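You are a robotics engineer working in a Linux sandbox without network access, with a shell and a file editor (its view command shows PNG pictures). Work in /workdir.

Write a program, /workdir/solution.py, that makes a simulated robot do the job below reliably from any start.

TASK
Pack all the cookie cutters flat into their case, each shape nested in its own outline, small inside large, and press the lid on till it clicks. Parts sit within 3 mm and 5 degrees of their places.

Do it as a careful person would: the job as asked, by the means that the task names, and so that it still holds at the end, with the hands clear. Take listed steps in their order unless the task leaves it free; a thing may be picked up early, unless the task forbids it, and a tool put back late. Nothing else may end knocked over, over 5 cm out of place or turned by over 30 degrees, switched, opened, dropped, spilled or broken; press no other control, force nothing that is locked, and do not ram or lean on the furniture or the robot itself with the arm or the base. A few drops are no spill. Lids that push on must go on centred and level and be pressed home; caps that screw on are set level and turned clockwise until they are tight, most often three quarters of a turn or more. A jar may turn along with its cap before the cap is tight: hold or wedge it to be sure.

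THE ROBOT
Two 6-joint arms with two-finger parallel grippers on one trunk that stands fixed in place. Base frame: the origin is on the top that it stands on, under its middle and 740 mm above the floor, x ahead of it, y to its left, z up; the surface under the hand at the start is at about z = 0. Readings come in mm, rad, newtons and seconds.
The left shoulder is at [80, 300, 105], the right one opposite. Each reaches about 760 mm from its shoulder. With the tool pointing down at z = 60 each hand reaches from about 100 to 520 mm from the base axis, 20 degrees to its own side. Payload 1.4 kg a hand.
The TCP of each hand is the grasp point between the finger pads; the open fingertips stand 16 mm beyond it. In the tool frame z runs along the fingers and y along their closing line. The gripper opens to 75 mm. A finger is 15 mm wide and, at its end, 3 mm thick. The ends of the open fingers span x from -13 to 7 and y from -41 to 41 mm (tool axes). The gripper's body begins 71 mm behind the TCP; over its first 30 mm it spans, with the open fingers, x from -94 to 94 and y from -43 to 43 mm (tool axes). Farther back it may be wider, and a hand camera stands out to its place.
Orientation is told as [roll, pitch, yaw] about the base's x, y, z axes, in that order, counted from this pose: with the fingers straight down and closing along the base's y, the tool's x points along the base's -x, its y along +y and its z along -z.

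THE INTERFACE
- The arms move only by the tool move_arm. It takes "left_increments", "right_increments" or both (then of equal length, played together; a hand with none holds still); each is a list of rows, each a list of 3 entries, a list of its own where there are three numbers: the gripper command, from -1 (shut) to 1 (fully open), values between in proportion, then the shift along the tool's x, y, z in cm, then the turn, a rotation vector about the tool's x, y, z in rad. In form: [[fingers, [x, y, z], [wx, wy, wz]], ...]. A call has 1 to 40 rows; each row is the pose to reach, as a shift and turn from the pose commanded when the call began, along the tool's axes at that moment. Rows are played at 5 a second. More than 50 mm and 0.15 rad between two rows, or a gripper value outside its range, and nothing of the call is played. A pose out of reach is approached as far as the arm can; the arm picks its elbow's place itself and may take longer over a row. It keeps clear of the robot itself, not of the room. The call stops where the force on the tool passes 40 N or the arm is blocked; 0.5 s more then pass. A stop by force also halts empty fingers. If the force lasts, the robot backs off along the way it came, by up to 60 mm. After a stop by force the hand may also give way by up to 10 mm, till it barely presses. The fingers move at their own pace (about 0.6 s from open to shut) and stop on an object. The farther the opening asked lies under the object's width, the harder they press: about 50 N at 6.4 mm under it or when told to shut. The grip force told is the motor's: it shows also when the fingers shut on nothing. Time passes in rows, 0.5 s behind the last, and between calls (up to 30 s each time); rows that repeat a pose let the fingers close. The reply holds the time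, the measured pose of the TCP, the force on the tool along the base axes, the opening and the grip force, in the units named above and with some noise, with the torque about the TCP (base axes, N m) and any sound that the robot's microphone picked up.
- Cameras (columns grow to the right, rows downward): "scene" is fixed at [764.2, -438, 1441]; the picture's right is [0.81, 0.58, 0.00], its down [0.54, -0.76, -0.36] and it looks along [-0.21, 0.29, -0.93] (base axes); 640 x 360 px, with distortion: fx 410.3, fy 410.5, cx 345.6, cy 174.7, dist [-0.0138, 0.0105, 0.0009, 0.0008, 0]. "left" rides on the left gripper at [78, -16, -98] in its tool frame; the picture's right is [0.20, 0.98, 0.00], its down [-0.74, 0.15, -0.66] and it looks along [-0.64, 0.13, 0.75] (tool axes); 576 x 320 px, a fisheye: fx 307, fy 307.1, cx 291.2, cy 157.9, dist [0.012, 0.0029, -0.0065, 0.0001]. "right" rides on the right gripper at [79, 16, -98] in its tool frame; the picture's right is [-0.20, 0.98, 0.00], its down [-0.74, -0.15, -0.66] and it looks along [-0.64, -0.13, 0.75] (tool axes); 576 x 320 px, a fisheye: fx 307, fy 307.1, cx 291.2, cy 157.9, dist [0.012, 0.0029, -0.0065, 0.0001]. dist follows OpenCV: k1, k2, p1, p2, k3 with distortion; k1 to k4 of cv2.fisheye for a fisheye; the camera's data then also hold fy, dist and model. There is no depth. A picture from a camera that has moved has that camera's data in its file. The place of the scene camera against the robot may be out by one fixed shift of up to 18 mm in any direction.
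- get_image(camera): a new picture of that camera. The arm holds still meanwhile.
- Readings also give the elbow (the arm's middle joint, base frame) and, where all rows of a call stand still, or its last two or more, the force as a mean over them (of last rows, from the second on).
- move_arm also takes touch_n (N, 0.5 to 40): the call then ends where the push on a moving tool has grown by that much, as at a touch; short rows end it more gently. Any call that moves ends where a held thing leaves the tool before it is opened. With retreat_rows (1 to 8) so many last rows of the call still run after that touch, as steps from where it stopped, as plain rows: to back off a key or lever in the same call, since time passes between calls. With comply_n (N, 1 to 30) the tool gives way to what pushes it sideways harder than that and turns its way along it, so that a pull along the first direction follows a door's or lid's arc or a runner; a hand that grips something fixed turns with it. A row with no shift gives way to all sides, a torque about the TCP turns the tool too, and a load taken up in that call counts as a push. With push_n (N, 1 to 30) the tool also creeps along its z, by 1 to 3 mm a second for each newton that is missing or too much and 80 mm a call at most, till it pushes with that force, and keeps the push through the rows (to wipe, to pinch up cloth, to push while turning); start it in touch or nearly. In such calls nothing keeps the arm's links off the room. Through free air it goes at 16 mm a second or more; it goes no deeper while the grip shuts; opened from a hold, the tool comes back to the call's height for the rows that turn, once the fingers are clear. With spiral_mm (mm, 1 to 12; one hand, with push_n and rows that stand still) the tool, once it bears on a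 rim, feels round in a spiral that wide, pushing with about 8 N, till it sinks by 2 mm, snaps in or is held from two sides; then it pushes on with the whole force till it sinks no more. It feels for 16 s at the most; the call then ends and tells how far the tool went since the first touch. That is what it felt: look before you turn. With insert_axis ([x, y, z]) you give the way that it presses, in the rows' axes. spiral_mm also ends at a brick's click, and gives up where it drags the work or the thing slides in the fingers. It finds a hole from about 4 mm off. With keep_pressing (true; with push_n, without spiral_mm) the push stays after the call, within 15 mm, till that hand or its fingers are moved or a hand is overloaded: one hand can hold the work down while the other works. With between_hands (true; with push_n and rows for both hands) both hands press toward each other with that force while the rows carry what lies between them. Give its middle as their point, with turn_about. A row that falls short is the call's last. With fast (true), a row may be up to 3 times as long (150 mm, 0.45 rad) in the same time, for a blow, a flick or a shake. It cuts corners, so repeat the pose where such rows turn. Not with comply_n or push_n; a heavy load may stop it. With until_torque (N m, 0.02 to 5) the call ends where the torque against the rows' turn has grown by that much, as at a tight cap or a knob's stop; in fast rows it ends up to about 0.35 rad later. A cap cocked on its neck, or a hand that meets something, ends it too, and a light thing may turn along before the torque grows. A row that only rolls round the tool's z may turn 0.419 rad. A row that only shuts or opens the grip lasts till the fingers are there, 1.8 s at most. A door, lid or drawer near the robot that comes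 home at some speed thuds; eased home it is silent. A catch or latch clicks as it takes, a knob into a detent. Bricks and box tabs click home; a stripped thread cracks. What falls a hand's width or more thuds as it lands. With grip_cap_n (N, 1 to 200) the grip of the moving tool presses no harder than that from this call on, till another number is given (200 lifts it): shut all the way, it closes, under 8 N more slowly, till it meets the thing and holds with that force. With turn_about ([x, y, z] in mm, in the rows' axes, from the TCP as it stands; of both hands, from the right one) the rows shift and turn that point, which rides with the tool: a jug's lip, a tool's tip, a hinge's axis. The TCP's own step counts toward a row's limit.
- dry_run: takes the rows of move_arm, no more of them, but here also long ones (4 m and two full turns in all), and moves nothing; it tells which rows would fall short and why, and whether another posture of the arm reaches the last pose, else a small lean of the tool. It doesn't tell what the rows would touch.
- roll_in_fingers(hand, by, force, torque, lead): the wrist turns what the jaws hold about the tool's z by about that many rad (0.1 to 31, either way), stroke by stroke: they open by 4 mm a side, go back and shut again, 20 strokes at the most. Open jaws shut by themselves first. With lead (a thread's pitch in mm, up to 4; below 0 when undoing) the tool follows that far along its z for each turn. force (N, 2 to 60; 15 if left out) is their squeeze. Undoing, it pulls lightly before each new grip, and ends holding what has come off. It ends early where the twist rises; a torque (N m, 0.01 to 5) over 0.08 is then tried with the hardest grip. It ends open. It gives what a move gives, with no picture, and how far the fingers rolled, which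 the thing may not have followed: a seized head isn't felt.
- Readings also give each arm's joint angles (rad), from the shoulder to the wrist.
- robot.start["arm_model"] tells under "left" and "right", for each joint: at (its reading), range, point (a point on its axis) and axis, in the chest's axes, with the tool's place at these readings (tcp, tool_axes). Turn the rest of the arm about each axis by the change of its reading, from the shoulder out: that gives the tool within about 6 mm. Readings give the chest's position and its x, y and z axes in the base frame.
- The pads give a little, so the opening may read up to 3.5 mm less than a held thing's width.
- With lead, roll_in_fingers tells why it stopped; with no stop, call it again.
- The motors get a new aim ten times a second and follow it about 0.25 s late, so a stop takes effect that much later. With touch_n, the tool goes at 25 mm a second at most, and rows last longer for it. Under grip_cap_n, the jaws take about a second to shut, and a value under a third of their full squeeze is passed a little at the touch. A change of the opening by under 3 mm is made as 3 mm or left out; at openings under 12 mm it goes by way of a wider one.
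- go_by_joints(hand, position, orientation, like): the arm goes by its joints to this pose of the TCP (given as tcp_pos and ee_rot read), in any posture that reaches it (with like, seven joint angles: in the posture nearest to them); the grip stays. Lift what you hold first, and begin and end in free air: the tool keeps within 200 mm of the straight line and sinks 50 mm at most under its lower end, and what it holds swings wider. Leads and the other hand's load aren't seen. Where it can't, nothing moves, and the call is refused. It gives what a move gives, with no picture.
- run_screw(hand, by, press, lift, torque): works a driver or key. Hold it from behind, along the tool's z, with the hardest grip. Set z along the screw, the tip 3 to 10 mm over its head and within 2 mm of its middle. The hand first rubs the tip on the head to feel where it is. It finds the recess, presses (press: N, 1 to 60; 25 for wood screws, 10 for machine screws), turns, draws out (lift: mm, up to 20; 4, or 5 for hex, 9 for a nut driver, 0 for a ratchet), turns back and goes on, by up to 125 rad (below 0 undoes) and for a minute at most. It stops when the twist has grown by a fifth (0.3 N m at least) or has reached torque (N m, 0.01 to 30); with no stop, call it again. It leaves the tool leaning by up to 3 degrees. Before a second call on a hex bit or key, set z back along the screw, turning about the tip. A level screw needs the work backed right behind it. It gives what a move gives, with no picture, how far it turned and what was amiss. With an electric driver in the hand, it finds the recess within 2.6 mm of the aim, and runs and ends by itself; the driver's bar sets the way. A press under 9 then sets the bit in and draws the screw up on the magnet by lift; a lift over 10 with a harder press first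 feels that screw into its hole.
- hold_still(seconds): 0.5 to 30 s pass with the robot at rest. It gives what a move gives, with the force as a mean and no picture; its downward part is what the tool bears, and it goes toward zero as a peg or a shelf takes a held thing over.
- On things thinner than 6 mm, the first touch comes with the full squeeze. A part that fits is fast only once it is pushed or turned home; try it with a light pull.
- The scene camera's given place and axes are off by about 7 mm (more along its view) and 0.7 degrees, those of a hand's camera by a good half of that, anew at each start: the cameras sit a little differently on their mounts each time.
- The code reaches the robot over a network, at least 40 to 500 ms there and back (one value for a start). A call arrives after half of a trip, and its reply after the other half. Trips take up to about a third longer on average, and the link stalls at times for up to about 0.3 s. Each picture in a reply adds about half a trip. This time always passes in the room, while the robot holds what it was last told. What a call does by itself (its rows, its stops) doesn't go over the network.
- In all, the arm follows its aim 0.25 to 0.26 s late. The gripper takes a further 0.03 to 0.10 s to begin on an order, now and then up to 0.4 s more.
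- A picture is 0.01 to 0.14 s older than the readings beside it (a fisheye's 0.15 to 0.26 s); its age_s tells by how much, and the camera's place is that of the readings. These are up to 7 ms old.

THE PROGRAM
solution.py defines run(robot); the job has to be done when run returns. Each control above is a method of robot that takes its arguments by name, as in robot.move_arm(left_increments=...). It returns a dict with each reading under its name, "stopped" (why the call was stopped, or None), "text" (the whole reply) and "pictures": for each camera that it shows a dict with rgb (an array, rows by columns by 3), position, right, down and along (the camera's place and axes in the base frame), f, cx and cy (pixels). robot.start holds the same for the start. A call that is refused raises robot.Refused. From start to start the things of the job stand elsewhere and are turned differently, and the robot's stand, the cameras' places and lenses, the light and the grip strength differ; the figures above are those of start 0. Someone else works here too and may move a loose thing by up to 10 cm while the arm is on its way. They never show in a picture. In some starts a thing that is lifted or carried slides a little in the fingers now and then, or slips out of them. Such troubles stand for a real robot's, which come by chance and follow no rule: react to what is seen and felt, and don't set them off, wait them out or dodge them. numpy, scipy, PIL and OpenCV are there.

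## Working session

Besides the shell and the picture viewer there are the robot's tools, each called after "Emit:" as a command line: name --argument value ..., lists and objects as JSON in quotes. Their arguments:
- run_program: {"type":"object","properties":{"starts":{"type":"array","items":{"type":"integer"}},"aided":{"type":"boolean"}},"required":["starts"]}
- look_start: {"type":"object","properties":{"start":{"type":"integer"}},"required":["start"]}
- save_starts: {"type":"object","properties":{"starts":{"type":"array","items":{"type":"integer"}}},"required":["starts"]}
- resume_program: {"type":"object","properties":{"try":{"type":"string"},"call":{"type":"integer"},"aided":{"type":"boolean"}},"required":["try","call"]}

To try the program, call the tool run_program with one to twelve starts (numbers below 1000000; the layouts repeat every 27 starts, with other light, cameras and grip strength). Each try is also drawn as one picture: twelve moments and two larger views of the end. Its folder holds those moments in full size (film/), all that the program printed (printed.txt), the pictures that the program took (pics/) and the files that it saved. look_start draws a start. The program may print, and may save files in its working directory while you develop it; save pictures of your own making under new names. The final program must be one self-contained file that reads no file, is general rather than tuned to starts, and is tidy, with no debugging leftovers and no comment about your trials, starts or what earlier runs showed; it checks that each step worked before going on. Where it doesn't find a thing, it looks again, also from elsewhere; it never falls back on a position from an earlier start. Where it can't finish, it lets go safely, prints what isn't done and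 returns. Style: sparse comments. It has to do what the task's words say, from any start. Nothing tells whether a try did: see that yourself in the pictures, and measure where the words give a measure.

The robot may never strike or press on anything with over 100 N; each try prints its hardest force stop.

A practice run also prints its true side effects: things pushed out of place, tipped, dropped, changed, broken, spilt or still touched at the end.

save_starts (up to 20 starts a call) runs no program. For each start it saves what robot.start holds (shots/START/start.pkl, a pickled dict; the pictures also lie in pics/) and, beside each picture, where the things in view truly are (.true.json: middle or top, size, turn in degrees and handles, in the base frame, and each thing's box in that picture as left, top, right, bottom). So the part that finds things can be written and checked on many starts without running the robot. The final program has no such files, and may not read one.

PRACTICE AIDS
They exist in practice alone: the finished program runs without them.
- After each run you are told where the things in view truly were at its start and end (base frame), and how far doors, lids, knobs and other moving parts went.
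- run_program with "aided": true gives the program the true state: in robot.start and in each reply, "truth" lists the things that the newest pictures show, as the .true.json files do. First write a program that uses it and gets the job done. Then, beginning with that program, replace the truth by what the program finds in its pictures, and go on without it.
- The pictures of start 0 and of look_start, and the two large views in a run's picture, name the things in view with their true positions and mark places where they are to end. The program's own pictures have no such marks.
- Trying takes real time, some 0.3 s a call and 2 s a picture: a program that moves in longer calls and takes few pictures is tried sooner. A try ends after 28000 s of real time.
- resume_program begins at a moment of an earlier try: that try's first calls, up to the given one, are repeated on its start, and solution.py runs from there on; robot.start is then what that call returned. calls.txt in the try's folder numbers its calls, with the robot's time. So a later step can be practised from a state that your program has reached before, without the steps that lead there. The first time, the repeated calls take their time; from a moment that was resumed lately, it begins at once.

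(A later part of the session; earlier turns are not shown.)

```bash
cd /workdir; wc -l src/*.py; cat src/75_pack.py
```

```text
   124 src/10_head.py
     3 src/15_log.py
   139 src/20_parts.py
   225 src/30_view.py
    67 src/40_kin.py
   331 src/50_arm.py
   106 src/60_table.py
   515 src/62_plan.py
   543 src/70_hand.py
   298 src/75_pack.py
   158 src/80_lid.py
    12 src/90_run.py
  2521 total
class Packer(Worker):
    """Packs the cutters from the smallest on, each larger one lowered over those in its pocket."""

    def __init__(self, robot):
        super().__init__(robot)
        self.redone = dict.fromkeys(POCKETS, 0)

    def fit_packed(self, view, case, cutter, spread, reaches=(6, 4, 3, 2, 2), shift=np.eye(4)):
        others = [(c.body, case @ c.place) for c in self.table.nests[cutter.shape] if c is not cutter]
        others += self.load_in_view() + [(case_body(), case)]
        return view.fit(cutter.body, case @ cutter.place @ shift, spread, reaches, others)

    def seek_packed(self, view, case, cutter):
        """Fits a cutter that lies flat in its pocket, but may have been pushed."""
        spread = (3, 3, .3, .008, .008, .08)
        fit = self.fit_packed(view, case, cutter, spread)
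        shifts = [flat(*xy) for xy in np.r_[circle(4, 6), circle(8, 10)]] + [flat(0, 0, .2), flat(0, 0, -.2)]
        if not fit.good(.72):
            fit = best_fit([fit] + [self.fit_packed(view, case, cutter, spread, shift=T) for T in shifts], 20)
        return fit

    def see_inner(self, view, case, cutter):
        """Measures a packed cutter that the held one partly hides, the more so the lower it is."""
        high = (inv(case) @ self.sight)[2, 3] > CASE_FLOOR + HEIGHT + 9
        fit = self.seek_packed(view, case, cutter) if high else self.fit_packed(view, case, cutter, (2, 2, .3, .008, .008, .05))
        steady = self.fit_packed(view, case, cutter, (.1, .1, .1, .002, .002, .002), (2, 2))
        log('  nest', cutter.level, high, fit.share, steady.share, fit.count, twist(inv(self.table.seat(cutter.shape)) @ inv(case) @ fit.place) * [1, 1, 1, 1e3, 1e3, 1e3], quiet=True)  #D
        if fit.good(min(max(steady.share + .17, .5), .75), 20):
            cutter.place = levelled(inv(case) @ fit.place, CASE_FLOOR)
        elif high and not steady.good(.3, 10):
            raise Trouble(f'the {cutter} does not show in its pocket')

    def see_pocket(self, seat, over_nest):
        """Where the held cutter has to go: on its seat, or else round the one that stands there."""
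        view, cutter, before = self.look(), self.held, self.table.case
        case = self.see_case(view)
        self.see_held(view, case)
        if case is None or gap(before, self.table.case)[0] > 20:
            raise Trouble('the case is not where it was')
        if over_nest:
            inner = self.table.nests[cutter.shape][-1]
            self.see_inner(view, case, inner)
            turn = wrap(yaw_of(inner.place) - yaw_of(seat), 2 * PI / SYMMETRY[cutter.shape])
            seat = flat(*inner.place[:2, 3], yaw_of(seat) + turn, CASE_FLOOR)
        goal = self.arm.camera() @ case @ seat
        if cutter.shape == 'round':
            goal = goal @ flat(0, 0, yaw_of(inv(goal) @ self.arm.tool() @ self.grasp))
        return goal

    def line_up(self, seat, over_nest, height):
        """Holds the cutter a little above a height, such that the shoulder lowers it onto its goal there."""
        arm, cutter = self.arm, self.held
        lean = np.interp(self.plan.polar(arm.tool()[:2, 3])[1], (170, 300), (.02, .035))
        tolerance = np.array([.55, .55, 2.2, lean, lean, 1 if cutter.shape == 'round' else .022])
        threaded = bool(self.table.nests[cutter.shape]) and not over_nest
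        for attempt in range(9):
            goal = raised(self.see_pocket(seat, over_nest), height)
            rise, *turn = arm.miss(self.grasp, goal)[2:5]
            cocked = threaded and norm(turn) > .09
            stop = arm.swung(goal, max(rise + 1, 4.5) if cocked else np.clip(rise, 4.5, 6))
            miss = arm.miss(self.grasp, stop)
            log('line up', height, rise, miss * [1, 1, 1, 1e3, 1e3, 1e3], norm(miss / tolerance))  #D
            if norm(miss / tolerance / [1, 1, 1.5, 2, 2, 1]) < 1.15 + .15 * attempt and not cocked:
                return goal
            if self.plan.rate(goal @ inv(self.grasp), arm.width, [cutter.shape], 0) == np.inf:
                raise Trouble(f'the {cutter} sits too badly in the fingers')
            if rise < 2.5:
                arm.sink(self.grasp, stop)
            if attempt % 3 == 2:
                arm.anchor()
            if not threaded and (norm(miss[:2]) > 5 or miss[2] > 8 or norm(miss[3:]) > .08):
                self.move([arm.angles(raised(stop, 4) @ inv(self.grasp))], step=8)
            arm.trim(self.grasp, stop, tolerance, 4 + int(max(miss[2], 0) / 6))
        raise Trouble(f'the {cutter} could not be lined up')

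    def pass_rim(self, seat, over_nest, rim):
        """Lowers the held cutter past a rim of that height."""
        arm = self.arm
        for _ in range(4):
            goal = self.line_up(seat, over_nest, rim - 1)
            arm.sink(self.grasp, raised(goal, -min(5.5, rim - 1.5)))
            miss = arm.miss(self.grasp, self.see_pocket(seat, over_nest))
            log('passed', rim, miss * [1, 1, 1, 1e3, 1e3, 1e3])  #D
            if miss[2] + 20 * norm(miss[3:5]) < max(rim - 2, 4) and norm(miss[:2]) < 2.5:
                return
            aside = arm.miss(self.grasp, goal)
            if norm(aside[:2]) > 2 and self.table.nests[self.held.shape]:  # it would hook the inner one on its way up
                arm.trim(self.grasp, raised(goal, aside[2] + 1), np.array([1, 1, 2, .05, .05, 1]), 2)
            arm.sink(self.grasp, raised(goal, 5))
            if over_nest and miss[2] < rim + 2:
                self.move([arm.angles(raised(goal, 25) @ inv(self.grasp))], step=8)
        raise Trouble(f'the {self.held} does not go in')

    def centre_nest(self, seat):
        """Steers the held cutter past its seat, so that its wall pushes a stray one inside it to the middle."""
        cutter = self.held
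        inner = max(self.table.nests[cutter.shape], key=lambda c: norm((c.place - seat)[:2, 3]))
        off = (inner.place - seat)[:2, 3]
        if norm(off) > 1.7:
            play = (NEST_STEP - WALL) * (inner.level - cutter.level)
            log('SHEPHERD', str(inner), off)  #D
            self.line_up(flat(*-unit(off) * (play - .7)) @ seat, False, CASE_RIDGE - CASE_FLOOR + 1)
            inner.place = flat(*-off + .7 * unit(off)) @ inner.place

    def insert(self):
        """Sets the held cutter into its pocket. False if this grip does not allow it."""
        arm, plan, table, cutter = self.arm, self.plan, self.table, self.held
        if arm is not self.main or not table.due(cutter) or tilt_of(self.grasp @ DOWN) > .5 or arm.width < 15:
            return False
        seats = [table.seat(cutter.shape, k) for k in range(SYMMETRY[cutter.shape])]
        costs = [plan.rate_fine(table.case @ seat @ inv(self.grasp), arm.width + 14, [cutter.shape]) for seat in seats]
        for seat in (seats[k] for k in np.argsort(costs)[:8] if costs[k] < np.inf):
            goal = arm.angles(table.case @ seat @ inv(self.grasp))
            path = self.way_to(plan.lifted(goal, HEIGHT + 15), [goal])
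            if path:
                break
            plan.shunned.append(self.goal)
        else:
            return False
        self.travel(path)
        if table.nests[cutter.shape]:
            self.pass_rim(seat, True, HEIGHT)
            self.centre_nest(seat)
        try:
            self.pass_rim(seat, False, CASE_RIDGE - CASE_FLOOR if cutter.level == 0 else 2.5)
        except Trouble:
            miss = arm.miss(self.grasp, table.case @ seat)
            log('LOW trouble', miss)  #D
            if arm.width < self.held_width - 12 or norm(miss[:2]) > 3 or miss[2] > 12:
                raise
        cutter.place = levelled(inv(table.case) @ arm.tool() @ self.grasp, CASE_FLOOR)
        table.nests[cutter.shape].append(cutter)
        self.let_go()
        self.check_nest(cutter.shape, at_hand=True)
        return True

    def off_seat(self, cutter):
        """A packed cutter's distance from its seat in mm, and its turn or lean in degrees."""
        off = inv(self.table.seat(cutter.shape)) @ cutter.place
        turn = wrap(yaw_of(off), 2 * PI / SYMMETRY[cutter.shape]) * (cutter.shape != 'round')
        return norm(off[:3, 3]), np.degrees(max(abs(turn), tilt_of(off), abs(off[2, 3]) / 30))

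    def measure_nest(self, view, case, nest):
        """How far each cutter of a nest is off its seat; nan for those that do not show."""
        outer, off = nest[-1], np.full((len(nest), 2), np.nan)
        lying, free = self.seek_packed(view, case, outer), self.fit_packed(view, case, outer, (4, 4, 4, .1, .1, .1))
        log('CHECK', str(outer), lying.share, free.share, twist(inv(case @ self.table.seat(outer.shape)) @ lying.place)[:2], twist(inv(case @ self.table.seat(outer.shape)) @ free.place)[:5] * [1, 1, 1, 1e3, 1e3])  #D
        if lying.good(max(.62, free.share - .12)):
            outer.place = levelled(inv(case) @ lying.place, CASE_FLOOR)
            off[-1] = self.off_seat(outer)
        elif free.good(.75):
            outer.place = inv(case) @ free.place
            off[-1] = self.off_seat(outer)
        for k, cutter in reversed(list(enumerate(nest[:-1]))):
            fit = self.fit_packed(view, case, cutter, (1.5, 1.5, .3, .008, .008, .03), (4, 3, 2, 2))
            if fit.good(.6, 20):
                cutter.place = levelled(inv(case) @ fit.place, CASE_FLOOR)
                off[k] = self.off_seat(cutter)
        log('  inner', off.ravel())  #D
        return off

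    def check_nest(self, shape, at_hand=False):
        """Looks at a nest, from more sides if in doubt, and marks a cutter that has to be set in anew."""
        table, nest, sights = self.table, self.table.nests[shape], []
        limit = np.minimum(np.array([2.3, 3.8]) * (1 + .1 * self.redone[shape]), (2.9, 4.8))
        if nest[-1].level > 0:  # the next larger cutter will centre this nest
            limit[0] = 4.5
        for attempt in range(-at_hand, 4):
            target = apply(table.case @ table.seat(shape), HEIGHT * UP)
            view = self.go_and_look(target, attempt) if attempt >= 0 else self.look()
            case = self.see_case(view)
            if case is None:
                self.find_case()
                continue
            off = self.measure_nest(view, case, nest)
            if np.isfinite(off[-1]).all():
                sights.append(off)
                bad = np.ma.median(np.ma.masked_invalid(sights), axis=0).filled(0) > limit
                unseen = nest[-1].level == 0 and np.isnan(sights).all(0).any()
                if len(sights) == 3 or not (bad.any() or unseen):
                    break
        if sights and not bad.any():
            return
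        self.redone[shape] += 1
        if not sights:
            cutter = table.unpack(shape)
            trouble, cutter.shape = Trouble(f'the {cutter} does not show in its pocket'), None
            raise trouble
        nest[np.argmax(bad[:, 1]) if bad[:, 1].any() else -1].faulty = True
        raise Trouble(f'the {nest[np.argmax(bad.any(1))]} is not on its seat')

    def find_cutter(self, spot):
        """Looks for the cutter that the table has at a spot. None if there is none."""
        near = spot.place[:2, 3]
        for attempt in range(3):
            view = self.go_and_look(np.r_[near, HEIGHT / 2], attempt + self.setbacks)
            cutter = self.spot_cutter(view, spot.level, near, 40 + 40 * attempt)
            if cutter:
                return cutter
        log('PHANTOM', str(spot), near)  #D
        self.table.remove(spot)
        self.table.empty_spots.append(spot)
        self.survey()
        return None

    def search(self, level):
        """Looks all over the table for a cutter, first where the scene picture does not show it bare."""
        table = self.table
        unknown = cv2.blur(np.float32(table.top.top & ~table.top.bare), (61, 61))
        targets = [xy for xy in GRID[::58, ::58].reshape(-1, 2)
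                   if table.overhang[cell(xy)] < 30 and self.plan.polar(xy)[1] < 780 and xy[0] > 0]
        for xy in [table.case[:2, 3]] + sorted(targets, key=lambda xy: -unknown[cell(xy)]):
            view = self.go_and_look(np.r_[xy, HEIGHT / 2], len(self.plan.shunned), heights=(150, 200))
            self.spot_cutter(view, level, xy, 130)
            self.survey()
            spots = [c for c in table.loose if c.level == level]
            if spots:
                return spots
        table.empty_spots.clear()
        raise Trouble(f'a {SIZES[level]} cutter was not found')

    def take(self, spot):
        """Picks a cutter up, across it or else by a wall. False if there is no way to it."""
        cutter, plan = spot if spot.shape else self.find_cutter(spot), self.plan
        if cutter is None:
            return False
        # From above, one on its side shows too few edges for a closer look; the wide open fingers need none.
        if cutter.on_side and self.pick(cutter, lambda: plan.straddles(cutter), lambda cutter: None):
            return True
        return (self.pick(cutter, lambda: plan.picks(cutter, cutter.place), self.see_again)
                or self.pick(cutter, lambda: plan.pinches(cutter), self.see_again))

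    def fetch(self, spot):
        """Takes a cutter or one that is in its way, with the other arm if need be."""
        cutter = spot if spot.shape else self.find_cutter(spot)
        if cutter is None:
            return
        near = [c for c in self.table.loose if gap(c.place, cutter.place)[0] < c.radius + cutter.radius + 25]
        near.sort(key=lambda c: c.level)
        around = [c for c in near if c.level < cutter.level and norm((c.place - cutter.place)[:2, 3]) < 15]
        if any(self.take(c) for c in dict.fromkeys(around + [cutter] + near) if c in self.table.loose):
            return
        if self.nearer_to_idle(cutter):
            self.change_arms()
            if self.take(cutter):
                return
        if self.setbacks and not self.table.covers(cutter.place[:2, 3]) and self.shove(cutter):
            return
        trouble, cutter.shape = Trouble(f'there is no clear way to the {cutter}'), None
        raise trouble

    def next_cutter(self):
        """The cutter to take next: one that lies amiss in the case, else one of the smallest. None if all are in."""
        table = self.table
        strays = [c for c in table.loose if table.covers(c.place[:2, 3]) and table.missing(c.level)]
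        if strays:
            return max(strays, key=lambda c: c.place[2, 3])
        for shape, nest in table.nests.items():
            if any(cutter.faulty for cutter in nest):
                return table.unpack(shape)
        for level in (3, 2, 1, 0):
            if table.missing(level):
                spots = [c for c in table.loose if c.level == level] or self.search(level)
                return min(spots, key=lambda c: abs(self.plan.polar(c.place[:2, 3])[1] - 330) - 1000 * bool(c.shape))
        return None

    def stow(self):
        """Packs the held cutter, or else stands it aside for a better grip."""
        cutter, plan = self.held, self.plan
        self.attempts += 1
        if self.attempts > 1:
            self.find_case()
        if self.attempts > 2 or not self.insert():
            self.set_aside(lambda place: any(grip.cost < 50 for grip in plan.picks(cutter, place)))
            if self.attempts > 1 and self.table.nests[cutter.shape]:
                self.check_nest(cutter.shape)
        self.survey()

    def pack_next(self):
        """Packs one more cutter. True once all are in and have been looked over."""
        if self.held is None:
            if self.arm is not self.main:
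                self.change_arms()
            cutter = self.next_cutter()
            if cutter is None:
                for shape in POCKETS:
                    self.check_nest(shape)
                return True
            self.fetch(cutter)
        if self.held is not None:
            self.stow()
        return False

    def pack(self):
        if not any(self.persist(self.pack_next, 14) for _ in range(60)):
            raise Trouble('the cutters did not all go in')
```

```bash
cd /workdir; cat src/10_head.py src/20_parts.py
```

```text
"""Packs nested cookie cutters into their case and presses the lid on.

Lengths are in mm, angles in rad. Poses are 4x4 matrices.
"""
import functools
import itertools

import cv2
import numpy as np
from scipy.spatial.transform import Rotation

PI = np.pi
UP = np.array([0., 0., 1.])


class Trouble(Exception):
    """A step did not work."""


# ---------------------------------------------------------------- geometry

def pose(p=(0, 0, 0), turn=(0, 0, 0)):
    T = np.eye(4)
    T[:3, :3] = cv2.Rodrigues(np.array(turn, float))[0]
    T[:3, 3] = p
    return T


def flat(x, y, yaw=0., z=0.):
    return pose((x, y, z), (0, 0, yaw))


def inv(T):
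    out = np.eye(4)
    out[:3, :3] = T[:3, :3].T
    out[:3, 3] = -T[:3, 3] @ T[:3, :3]
    return out


def apply(T, X):
    return np.asarray(X, float) @ T[:3, :3].T + T[:3, 3]


def turn_of(T):
    return Rotation.from_matrix(T[:3, :3]).as_rotvec()


def twist(T):
    return np.r_[T[:3, 3], turn_of(T)]


def yaw_of(T):
    return np.arctan2(T[1, 0] - T[0, 1], T[0, 0] + T[1, 1])


def tilt_of(T):
    return np.arccos(np.clip(T[2, 2], -1, 1))


def levelled(T, z=0.):
    return flat(T[0, 3], T[1, 3], yaw_of(T), z)


def raised(T, dz):
    return pose((0, 0, dz)) @ T


def gap(A, B):
    """Distance and angle between two poses."""
    d = twist(inv(A) @ B)
    return norm(d[:3]), norm(d[3:])


def blend(A, B, s):
    T = A @ pose(turn=s * turn_of(inv(A) @ B))
    T[:3, 3] = A[:3, 3] + s * (B[:3, 3] - A[:3, 3])
    return T


def wrap(a, period=2 * PI):
    return (a + period / 2) % period - period / 2


def norm(v):
    return np.linalg.norm(v, axis=-1)


def unit(v):
    return v / (norm(v)[..., None] + 1e-12)


def unit_at(angle):
    return np.array([np.cos(angle), np.sin(angle)])


def dot(a, b):
    return (a * b).sum(-1)


def ramp(v, low, high):
    return np.clip((v - low) / (high - low), 0, 1)


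def circle(radius, count=24):
    a = np.arange(count) * 2 * PI / count
    return radius * np.c_[np.cos(a), np.sin(a)]


def square(half):
    return half * np.array([[1., 1], [-1, 1], [-1, -1], [1, -1]])


def dense(P, count):
    """A polygon with that many points on each side."""
    return np.vstack([P + s * (np.roll(P, -1, 0) - P) for s in np.arange(count) / count])


def grown(P, d):
    """A counter-clockwise polygon with its sides moved outward by d."""
    n = unit(np.roll(P, -1, 0) - P)[:, ::-1] * [1, -1]
    m = np.roll(n, 1, 0)
    return P + d * (n + m) / (1 + dot(n, m))[:, None]


# ---------------------------------------------------------------- the parts

WALL, HEIGHT, NEST_STEP = 2., 22., 3.5
CASE_HALF, CASE_FOOT, CASE_FLOOR, CASE_RIDGE, CASE_RIM = 95.6, 4.2, 8., 13., 34.6
LID_HALF, LID_TOP, KNOB_RADIUS, KNOB_FOOT, KNOB_TOP = 100., 13.5, 16.2, 34., 42.
COLOURS = ('red', 'yellow', 'blue', 'white')
SIZES = ('large', 'medium', 'small', 'tiny')
POCKETS = {'star': (-45., 45.), 'heart': (45., 45.), 'round': (-45., -45.), 'square': (45., -45.)}
SYMMETRY = {'star': 5, 'heart': 1, 'round': 24, 'square': 4}


def large_outline(shape):
    if shape == 'star':
        return circle(31.7, 10)[:, ::-1] * [-1, 1] * np.tile([1, .6], 5)[:, None]
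    if shape == 'heart':
        a = np.linspace(-PI / 4, 3 * PI / 4, 8)
        lobe = 17.26 * np.c_[np.cos(a), np.sin(a)] + [12.3, 9.66]
        return np.vstack([[0, -27.04], lobe, lobe[-2::-1] * [-1, 1]])
    return circle(29.95) if shape == 'round' else square(25.5)


def outline_of(shape, level):
    return grown(large_outline(shape), -NEST_STEP * level)


def likeness(rgb, colour):
    """How surely pixels are of a colour, from 0 to 1."""
    r, g, b = np.moveaxis(rgb, -1, 0)
    if colour == 'red':
        return ramp((r - g - .7 * np.abs(g - b)) / (r + 15), .2, .36)
    if colour == 'yellow':
        return ramp((np.minimum(g, .95 * r) - b - 2 * np.maximum(g - r, 0)) / (r + 15), .17, .3)
    if colour == 'blue':
        return ramp((b - (r + g) / 2) / (b + 15), .16, .3)
    return ramp((r + b - 1.9 * g) / (g + 15), -.12, 0) * ramp(g, 70, 130)


HUE = {'red': (1, -.6, -.6), 'yellow': (.5, .5, -1.2), 'blue': (-1.2, 0, 1),
       'white': (.5, 0, .5), 'brown': (-.33, -.33, -.33), 'wood': (0, .7, .3)}


class Body:
    """Upright walls, with sample points on the edges that a picture can show.

    A ring is (outline, wall, foot, top, colour, kind). The top of a 'thin'
    ring shows as one bright band; 'ridge' and 'box' rings show as outlines
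    against what lies behind them, a box only on its outside.
    """

    def __init__(self, rings, spacing=2.5):
        rows, walls = [], []

        def along(P):
            e = np.roll(P, -1, 0) - P
            length = norm(e)
            count = np.maximum(1, np.round((length - 1.5) / spacing).astype(int))
            i = np.repeat(np.arange(len(P)), count)
            f = np.concatenate([(np.arange(k) + .5) / k - .5 for k in count])
            t = unit(e)[i]
            p = P[i] + e[i] / 2 + t * (f * np.maximum(length[i] - 1.5, 0))[:, None]
            return p, t, t[:, ::-1] * [1, -1]

        def add(p, z, tangent, face, other, width=0.):
            zero = np.zeros((len(p), 1))
            vectors = [np.c_[v, zero] if v.ndim == 2 else zero + v for v in (tangent, face, other)]
            rows.append(np.c_[p, zero + z, np.hstack(vectors), zero + width, zero + HUE[colour]])

        for outline, wall, foot, top, colour, kind in rings:
            if kind == 'thin':
                p, t, n = along(grown(outline, -wall / 2))
                add(p, top, t, n, UP, wall)
                self.colour = colour
            for P, side in ((outline, 1), (grown(outline, -wall), -1)):
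                walls.append(np.c_[P, np.roll(P, -1, 0) - P, np.tile([foot, top], (len(P), 1))])
                if kind == 'box' and side < 0:
                    continue
                p, t, n = along(P)
                add(p, foot, t, side * n, -UP)
                if kind != 'thin':
                    add(p, top, t, side * n, UP)
                if side > 0:
                    n = unit(np.roll(P, -1, 0) - P)[:, ::-1] * [1, -1]
                    for z in np.arange(foot + 3, top - 3, 3.2):
                        add(P, z, UP, n, np.roll(n, 1, 0))
        rows = np.vstack(rows)
        self.points, self.tangent, self.face, self.other = np.split(rows[:, :12], 4, axis=1)
        self.width, self.hue = rows[:, 12], rows[:, 13:]
        self.start, self.run, self.span = np.split(np.vstack(walls), 3, axis=1)

    def hides(self, eye, X, beyond):
        """Whether a wall cuts the sight lines from eye to X, up to that share of their length."""
        D, w, e = X - eye, self.start - eye[:2], self.run
        det = np.outer(D[:, 0], e[:, 1]) - np.outer(D[:, 1], e[:, 0]) + 1e-9
        t = (w[:, 0] * e[:, 1] - w[:, 1] * e[:, 0]) / det
        u = (np.outer(D[:, 1], w[:, 0]) - np.outer(D[:, 0], w[:, 1])) / det
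        z = eye[2] + t * D[:, 2:]
        return ((u >= 0) & (u <= 1) & (t > 0) & (t < beyond)
                & (z > self.span[:, 0]) & (z < self.span[:, 1])).any(1)

    def visible(self, eye):
        """The samples that show from eye, and the way out of the body across each."""
        V = eye - self.points
        i = np.flatnonzero(((dot(V, self.face) > 0) != (dot(V, self.other) > 0)) | (self.width > 0))
        band, X = self.width[i] > 0, self.points[i]
        out = unit(np.cross(self.tangent[i], V[i]))
        out *= np.sign(dot(out, self.face[i] + self.other[i] * ~band[:, None]))[:, None]
        ok = np.empty(len(i), bool)
        ok[band] = ~self.hides(eye, X[band], .995)
        ok[~band] = ~self.hides(eye, (X + .7 * out)[~band], 2) & ~self.hides(eye, X[~band], .97)
        return i[ok], out[ok]


@functools.lru_cache(None)
def case_body():
    rings = [(grown(large_outline(shape), 5.15) + at, 3.7, CASE_FLOOR, CASE_RIDGE, 'brown', 'ridge')
             for shape, at in POCKETS.items()]
    body = Body(rings + [(square(CASE_HALF), 3., CASE_FOOT, CASE_RIM, 'white', 'box')], 3.5)
    body.points[body.points[:, 2] == CASE_FOOT, :2] *= 1.006
    return body


class LidBody(Body):
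    def hides(self, eye, X, beyond):
        t = (LID_TOP - eye[2]) / (X[:, 2] - eye[2])
        hit = eye + t[:, None] * (X - eye)
        return super().hides(eye, X, beyond) | (t > 0) & (t < min(beyond, .99)) & (np.abs(hit[:, :2]).max(1) < LID_HALF)


@functools.lru_cache(None)
def lid_body():
    return LidBody([(square(LID_HALF), LID_HALF - 1, 0., LID_TOP, 'red', 'box'),
                    (circle(KNOB_RADIUS), KNOB_RADIUS - 1, KNOB_FOOT, KNOB_TOP, 'wood', 'box')], 3.5)


@functools.lru_cache(None)
def cutter_body(shape, level):
    return Body([(outline_of(shape, level), WALL, 0., HEIGHT, COLOURS[level], 'thin')], 2.)
```

```bash
cd /workdir; cat src/50_arm.py
```

```text
class Joints:
    """Drives an arm by its joint angles, allowing for the friction and the play of its gears."""

    PLAY = np.array([2.6, 0, 0, 0, 0, 0]) / 1000
    GAIN = np.array([.6, .8, 1.1, .45, .4, .6])
    STICK = np.array([[5, 23, 15, 12, 14, 16], [5, 29, 24, 11, 14, 16]]) / 1000
    SCATTER = np.array([2.5, 3., 2.8, 1.2, 1.5, 2.5]) / 1000
    STIFFNESS = np.array([80, 80, 80, 12, 10, 10]) * 1000

    def __init__(self, robot, side):
        self.robot, self.side, self.chain = robot, side, Chain(robot.start, side)
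        self.drag = np.array([[4, 14, 9, 9, 8, 8], [4, 17, 17, 9, 8, 8]]) / 1000
        self.stick = self.STICK.copy()
        self.opening, self.q, self.heard = 75., np.zeros(6), ''
        self.read(robot.start)
        self.aim, self.sure = self.motor, False

    def read(self, reply):
        q = np.array(reply[self.side + '_joint angles'])[[0, 1, 3, 4, 5, 6]] - [0, 0, 0, 0, PI / 2, 0]
        if self.side == 'left':
            q *= [-1, 1, 1, 1, -1, -1]
        weight = np.array([10, 10, 10, 1500, 1500, 1500])
        J = self.chain.jacobian(q) * weight[:, None]
        miss = twist(inv(self.chain.forward(q)) @ read_pose(reply, self.side)) * weight
        self.motor = q + np.linalg.solve(J.T @ J + 2000 ** 2 * np.eye(6), J.T @ miss)
        self.q = np.clip(self.q, self.motor - self.PLAY, self.motor + self.PLAY)
        self.width = reply[self.side + '_finger_gap']
        self.heard += ' '.join(line for line in reply.get('text', '').splitlines() if 'heard' in line)
        self.reply = reply

    def balls(self, q):
        """Centres and radii of balls that enclose the arm."""
        hand = apply(self.chain.forward(q), [[-35, 0, -95], [0, 0, 0], [80, 0, -105]])
        line = np.vstack([self.chain.base * [1, 1, 0], self.chain.base, self.chain.joints(q), hand])
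        line = np.c_[line, (35, 40, 42, 40, 45, 60, 40, 30)]
        return (line[:-1] + np.linspace(0, 1, 7)[:, None, None] * np.diff(line, axis=0)).reshape(-1, 4)

    def jump(self, q):
        """Goes to joint angles by the robot's own way. This absolute order makes the commanded pose known."""
        T = self.chain.forward(q)
        angles = Rotation.from_matrix((T @ DOWN)[:3, :3]).as_euler('xyz')
        try:
            self.read(self.robot.go_by_joints(hand=self.side, position=T[:3, 3].tolist(), orientation=angles.tolist(),
                                              like=list(self.reply[self.side + '_joint angles'])))
        except self.robot.Refused:
            log('ANCHOR refused')  #D
            return
        self.aim, self.sure = (self.motor, False) if self.reply['stopped'] else (q, True)

    def anchor(self):
        self.jump(np.clip(self.motor, self.chain.low + [.03, .03, .05, .03, .03, .03], self.chain.high - .03))
        self.doubt_friction(.01)

    def doubt_friction(self, limit):
        """Forgets what a touch may have added to the learned friction."""
        self.stick = np.clip(self.stick, self.STICK - limit, self.STICK + limit)

    def rows(self, path):
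        back, rows, turn = inv(self.chain.forward(self.aim)), [], np.zeros(3)
        for q in path:
            d = twist(back @ self.chain.forward(q))
            turn = min(d[3:], d[3:] - 2 * PI * unit(d[3:]), key=lambda w: norm(w - turn))
            rows.append([self.opening / 37.5 - 1, (d[:3] / 10).tolist(), turn.tolist()])
        return {self.side + '_increments': rows}

    def objection(self, path):
        """What the robot has against a path: None, or 'way', or 'end' if its last pose is at fault."""
        orders = self.in_range(self.orders(path, 38.)[0])
        text = self.robot.dry_run(**self.rows(orders[::-((len(orders) - 1) // 40 + 1)][::-1]))['text']
        log('dry', text[:200], quiet=True) if 'short' in text else 0  #D
        return None if 'short' not in text else 'end' if 'no clear posture' in text else 'way'

    def in_range(self, path):
        return np.clip(path, self.chain.low + .002, self.chain.high - .002)

    def play(self, path, **options):
        """Plays joint angles as rows and tells whether they ran to their end."""
        for k in range(0, len(path), 24):
            part = self.in_range(path[k:k + 24])
            self.read(self.robot.move_arm(**self.rows(part), **options))
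            self.aim = part[-1]
            if self.reply['stopped'] or 'out of reach' in self.reply['text'] or 'short' in self.reply['text']:
                log('STOP', self.reply['text'].split('_elbow')[-1].replace('\n', ' ')[:400])  #D
                self.aim, self.sure = self.motor, False
                return False
        return True

    def grip(self, opening, **options):
        self.opening = min(opening, 75.)
        self.play([self.aim], **options)

    def spaced(self, path, step, careful=True):
        """The path after its first point, cut into rows of at most step mm."""
        fine = [a + (b - a) * k / 4 for a, b in zip(path, path[1:]) for k in range(4)] + path[-1:]
        poses = [self.chain.forward(q) for q in fine]
        sizes = [max(np.multiply(gap(A, B), (1, 330))) for A, B in zip(poses, poses[1:])]
        # Quick moves of a stretched arm read as a large force.
        sizes = np.maximum(sizes, [np.abs(b - a)[1:3].max() * 300 / max(a[2] - FOREARM_BEND, .15) * careful
                                   for a, b in zip(fine, fine[1:])])
        length = np.r_[0, np.cumsum(sizes) + 1e-6 * np.arange(1, len(fine))]
        marks = np.linspace(0, length[-1], int(length[-1] / step) + 2)[1:]
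        return list(np.array([np.interp(marks, length, column) for column in np.array(fine).T]).T)

    def friction(self, table, way, q):
        """How far an order has to lead each joint that goes that way. The shoulder's friction grows with its load."""
        return way * table[(way < 0).astype(int), range(6)] * [1, 1.25 * self.chain.loads(q)[0] + .25, 1, 1, 1, 1]

    def orders(self, path, step):
        """Rows that lead each joint along a path by its friction, with the joints' last ways and changes."""
        link, way, legs = self.q, np.zeros(6), [[self.aim]]
        for q in path:
            change = q - link
            if (change * way < -.002)[1:3].any():  # a heavy joint has to arrive before it turns back
                legs.append(legs[-1][-1:])
            way = np.where(np.abs(change) > .002, np.sign(change), way)
            link = np.where(np.abs(change) > .002, q, link)
            legs[-1].append(q + self.friction(self.drag, way, q) + way * self.PLAY)
        return [q for leg in legs for q in self.spaced(leg, step) + leg[-1:] * 2], way, change

    def follow(self, path, step=38., free=True, **options):
        """Runs through joint angles and, in free air, learns the joints' friction from where they stop."""
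        orders, way, change = self.orders(path, step)
        self.q = self.q - 10 * way
        done = self.play(orders, **options)
        log('follow', (self.q - path[-1]) * 1000, way.astype(int), quiet=True)  #D
        if done and free:
            short = (path[-1] - self.q) * way * (np.abs(change) > .008)
            self.drag[(way < 0).astype(int), range(6)] += np.clip(.3 * short, -.003, .003)
        return done

    def pressed(self, q, force):
        """The order that makes the tool bear down with that force where it rests at q."""
        return q - force * self.chain.jacobian(q)[:3].T @ self.chain.forward(q)[2, :3] / self.STIFFNESS

    def nudge(self, change, free=True):
        """Shifts joints by small angles with one pulse just past their static friction."""
        before, sign, way, joint = self.motor, np.sign(change), (change < 0).astype(int), np.arange(6)
        turn = np.where(change != 0, self.q + change + sign * self.PLAY - before, 0)
        peak, end = before + self.friction(self.stick, sign, before) + turn / self.GAIN, before + turn
        if not self.play(self.spaced([self.aim, peak], 46., False) + self.spaced([peak, end], 46., False) + [end]):
            raise Trouble('the arm was stopped')
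        short = (end - self.motor) * sign * free
        log('nudge', turn * 1000, (self.motor - before) * 1000, self.stick[way, joint] * abs(sign) * 1000, quiet=True)  #D
        self.stick[way, joint] = np.clip(self.stick[way, joint] + np.clip(.6 * short / self.GAIN, -.006, .005), 0, .06)

    def best_nudge(self, J, miss):
        """The joint shifts that best undo a weighted miss, given that each shift scatters."""
        best, least, size = np.zeros(6), dot(miss, miss), dot(J.T, J.T)
        for used in itertools.product((False, True), repeat=6):
            used = np.array(used)
            if used.any() and not (used[2] and self.q[2] < FOREARM_BEND + .45):  # a stretched elbow jumps
                A, change = J[:, used], np.zeros(6)
                change[used] = np.linalg.solve(A.T @ A + np.diag(.012 * size[used] + 1), A.T @ miss)
                cost = norm(J @ change - miss) ** 2 + dot(size, used * self.SCATTER ** 2 + .012 * change ** 2)
                if cost < least:
                    best, least = change, cost
        return best


FINGER = np.array([[16, -7.1, 5.5, 2.1], [-15.2, -30, 8, 6.2], [-49.8, -47, 8.3, 20.5], [-63.7, -64, 9.7, 24]])


def finger_solids(side, width):
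    """A finger as three wedges, in the tool's frame."""
    cuts = np.array([[[x, side * (width / 2 + .8 + y), z] for x in (back, front) for y in (0, thick)]
                     for z, back, front, thick in FINGER])
    return np.concatenate([cuts[:-1], cuts[1:]], axis=1)


class Arm(Joints):
    """An arm that learns from its camera how its true pose differs from the readings.

    The state of the Kalman filter: joint offsets (6), sag under load (3), the
    camera's seat (6), and x, y, yaw of the case (3) and of one other thing (3).
    """

    SLOT = {'case': slice(15, 18), 'thing': slice(18, 21)}

    def __init__(self, robot, side):
        super().__init__(robot, side)
        self.state = np.r_[np.zeros(6), .018, -.03, .03, np.zeros(12)]
        self.cover = np.diag(np.r_[.002, [.04] * 5, .012, .025, .03, [4.] * 3, [.007] * 3, [1e3] * 6] ** 2)
        self.seat, self.seated = pose((79, 16 if side == 'right' else -16, -98)), False
        self.last_look = self.q

    def offsets(self, q, state):
        return state[:6] + np.r_[0, state[6:9] * (self.chain.loads(q) - [.6, .35, 0]), 0, 0]

    def tool(self, q=None, state=None):
        q, state = self.q if q is None else q, self.state if state is None else state
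        return self.chain.forward(q + self.offsets(q, state))

    def mount(self, state=None):
        state = self.state if state is None else state
        return pose(state[9:12], state[12:15]) @ self.seat

    def camera(self):
        return self.tool() @ self.mount()

    def angles(self, T):
        """The readings at which the tool truly has pose T."""
        q = self.chain.inverse(T)
        return q - self.offsets(q - self.state[:6], self.state)

    def margin(self, T):
        """How far the joints stay from their ends at pose T, both truly and as they read."""
        return min(self.chain.margin(self.angles(T)), (self.chain.inverse(T)[2] - FOREARM_BEND - .1) / 2)

    def loosen(self):
        """Allows for a change of the joints' offsets, as under a new load."""
        self.cover[:6, :6] += np.diag([.002, .008, .008, .012, .008, .008]) ** 2

    def look(self, empty):
        """A picture of the hand's camera, with the gripper marked as blocking it."""
        view = View(self.robot.get_image(camera=self.side)['pictures'][self.side])
        if not self.seated:
            self.seat, self.seated = inv(read_pose(self.reply, self.side)) @ view.told, True
        moved, self.last_look = np.abs(self.q - self.last_look).sum(), self.q
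        self.cover[:12, :12] += np.diag([.002] * 6 + [0] * 3 + [.25] * 3) ** 2 * moved
        if empty and self.width > 12:
            for side in (-1, 1):
                self.find_fingertip(view, finger_solids(side, self.width))
        solids = np.vstack([finger_solids(side, self.width) for side in (-1, 1)])
        mask = view.paint(apply(inv(self.mount()), solids))
        mask[PALM_ROW + 3:, 100:480] = 1
        view.blocked = cv2.dilate(mask, np.ones((7, 7), np.uint8)).astype(np.float32)
        view.mount, view.slot = self.mount(), (self.width / 2 + 2) * (self.width > 28)
        return view

    def correct(self, predict, noise, gate):
        """One iterated Kalman step; predict gives the miss for a state."""
        state = self.state
        for _ in range(3):
            miss = predict(state)
            J = np.array([predict(state + 1e-5 * e) - miss for e in np.eye(len(state))]).T / 1e-5
            S = J @ self.cover @ J.T + noise(J)
            miss = miss + J @ (self.state - state)
            K = np.linalg.solve(S, J @ self.cover).T
            state = self.state - K @ miss
        if miss @ np.linalg.solve(S, miss) > gate ** 2:
            return False
        self.state, self.cover = state, self.cover - K @ S @ K.T
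        return True

    def find_fingertip(self, view, solids):
        """Learns the camera's seat, which changes a little with the posture, from where a fingertip shows."""
        def pixel(state):
            return view.pixel(apply(inv(self.mount(state)), solids[0, :4].mean(0)))

        tip = pixel(self.state)
        u, v = (tip - [20, 16]).astype(int)
        shape = view.paint(apply(inv(self.mount()), solids), (u, v), (40, 44), 8).astype(np.float32)
        shape = cv2.GaussianBlur(cv2.resize(shape, (40, 44), interpolation=cv2.INTER_AREA), (0, 0), .7)
        window = cv2.GaussianBlur(view.rgb[v - 26:v + 70, u - 26:u + 66].max(2), (0, 0), .7)
        edge, slope = np.dstack(np.gradient(-shape)), np.dstack(np.gradient(window))
        slope /= np.sqrt(cv2.dilate(dot(slope, slope), np.ones((5, 5))) + 9)[..., None]
        score = cv2.matchTemplate(slope, edge, cv2.TM_CCORR) * norm(edge).max() / dot(edge, edge).sum()
        _, best, _, at = cv2.minMaxLoc(cv2.resize(score, None, fx=10, fy=10, interpolation=cv2.INTER_CUBIC))
        seen = tip + (np.array(at) + .5) / 10 - 26.5
        took = best > .92 and self.correct(lambda state: pixel(state) - seen, lambda J: np.eye(2) * .7 ** 2, 4)  #D
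        log('tip', best, seen - tip, took, self.state[9:12], quiet=True)  #D
        return  #D
        if best > .92:
            self.correct(lambda state: pixel(state) - seen, lambda J: np.eye(2) * .7 ** 2, 4)

    def place_of(self, slot, state=None):
        return flat(*(self.state if state is None else state)[self.SLOT[slot]])

    def learn(self, slot, fit, fresh=False):
        """Takes in the sight of a thing that stands flat on the table, and tells where it is."""
        def miss(state):
            return twist(inv(fit.place) @ inv(self.tool(self.q, state) @ self.mount(state)) @ self.place_of(slot, state))

        def noise(J):
            play = J[:, :6] * np.array([3, 1, 1, 1.5, 2, 2]) / 1000
            floor = np.array([.3, .3, .6, .006, .006, .004]) ** 2
            return 3 * np.linalg.inv(fit.information) + np.diag(floor) + play @ play.T

        part = self.SLOT[slot]
        self.cover[part, part] += np.diag([1, 1, .02]) ** 2 * (slot == 'thing')
        if fresh or not self.correct(miss, noise, 6):
            T = self.camera() @ fit.place
            self.state[part] = T[0, 3], T[1, 3], yaw_of(T)
            self.cover[part] = self.cover[:, part] = 0
            self.cover[part, part] = np.diag([100., 100., .3]) ** 2
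            self.correct(miss, noise, 6)
        return self.place_of(slot)

    def miss(self, point, goal, q=None):
        """How a frame that rides on the tool lies off a goal, along and about the goal's axes."""
        return twist(inv(goal) @ self.tool(q) @ point)

    def turns_for(self, point, goal, shift):
        """The turns of the base, the shoulder and the wrist that shift such a frame along the goal's axes."""
        joints = np.array([BY_BASE, BY_SHOULDER, BY_WRIST])
        J = np.array([self.miss(point, goal, self.q + 1e-5 * e) - self.miss(point, goal) for e in joints]).T / 1e-5
        return np.linalg.solve(J[:3], shift) @ joints

    def trim(self, point, goal, tolerance, tries=4):
        """Nudges on till the readings have the frame within the tolerance of the goal."""
        for _ in range(tries):
            now = self.miss(point, goal)
            if norm(now / tolerance) < 1:
                break
            J = np.array([self.miss(point, goal, self.q + 1e-5 * e) - now for e in np.eye(6)]).T / 1e-5
            now[2] = np.clip(now[2], -7, 7)
            change = self.best_nudge(J / np.c_[tolerance], -now / tolerance)
            if not change.any():
                break
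            self.nudge(change * min(1, .04 / np.abs(change).max()))

    def shoulder_turn(self, T, drop):
        """The change of the joints that lowers pose T by the shoulder. Near the arm's foot the wrist keeps the way steep."""
        reach = norm(T[:2, 3] - self.chain.base[:2]) - SHOULDER
        if reach < 240:
            return self.turns_for(inv(self.tool()) @ T, pose(T[:3, 3]), (0, 0, -drop)) * (BY_SHOULDER + BY_WRIST)
        return BY_SHOULDER * drop / reach

    def swung(self, T, rise):
        return self.tool(self.q - self.shoulder_turn(T, rise)) @ inv(self.tool()) @ T

    def sink(self, point, goal):
        """Brings a frame to the goal's height by the shoulder, in short steps, unless it is pushed aside."""
        start, way = self.q, self.shoulder_turn(goal, 1.)
        self.doubt_friction(.005)
        for attempt in range(6):
            miss, on_course = self.miss(point, goal), start + way * (self.q - start)[1] / way[1]
            if abs(miss[2]) < 1.2 or miss[2] > 0 and norm((miss - self.miss(point, goal, on_course))[:2]) > 1.5:
                break
            self.nudge(way * min(miss[2], 3. if way[3] else 4.) + (on_course - self.q) * (way != 0), free=attempt == 0)
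```

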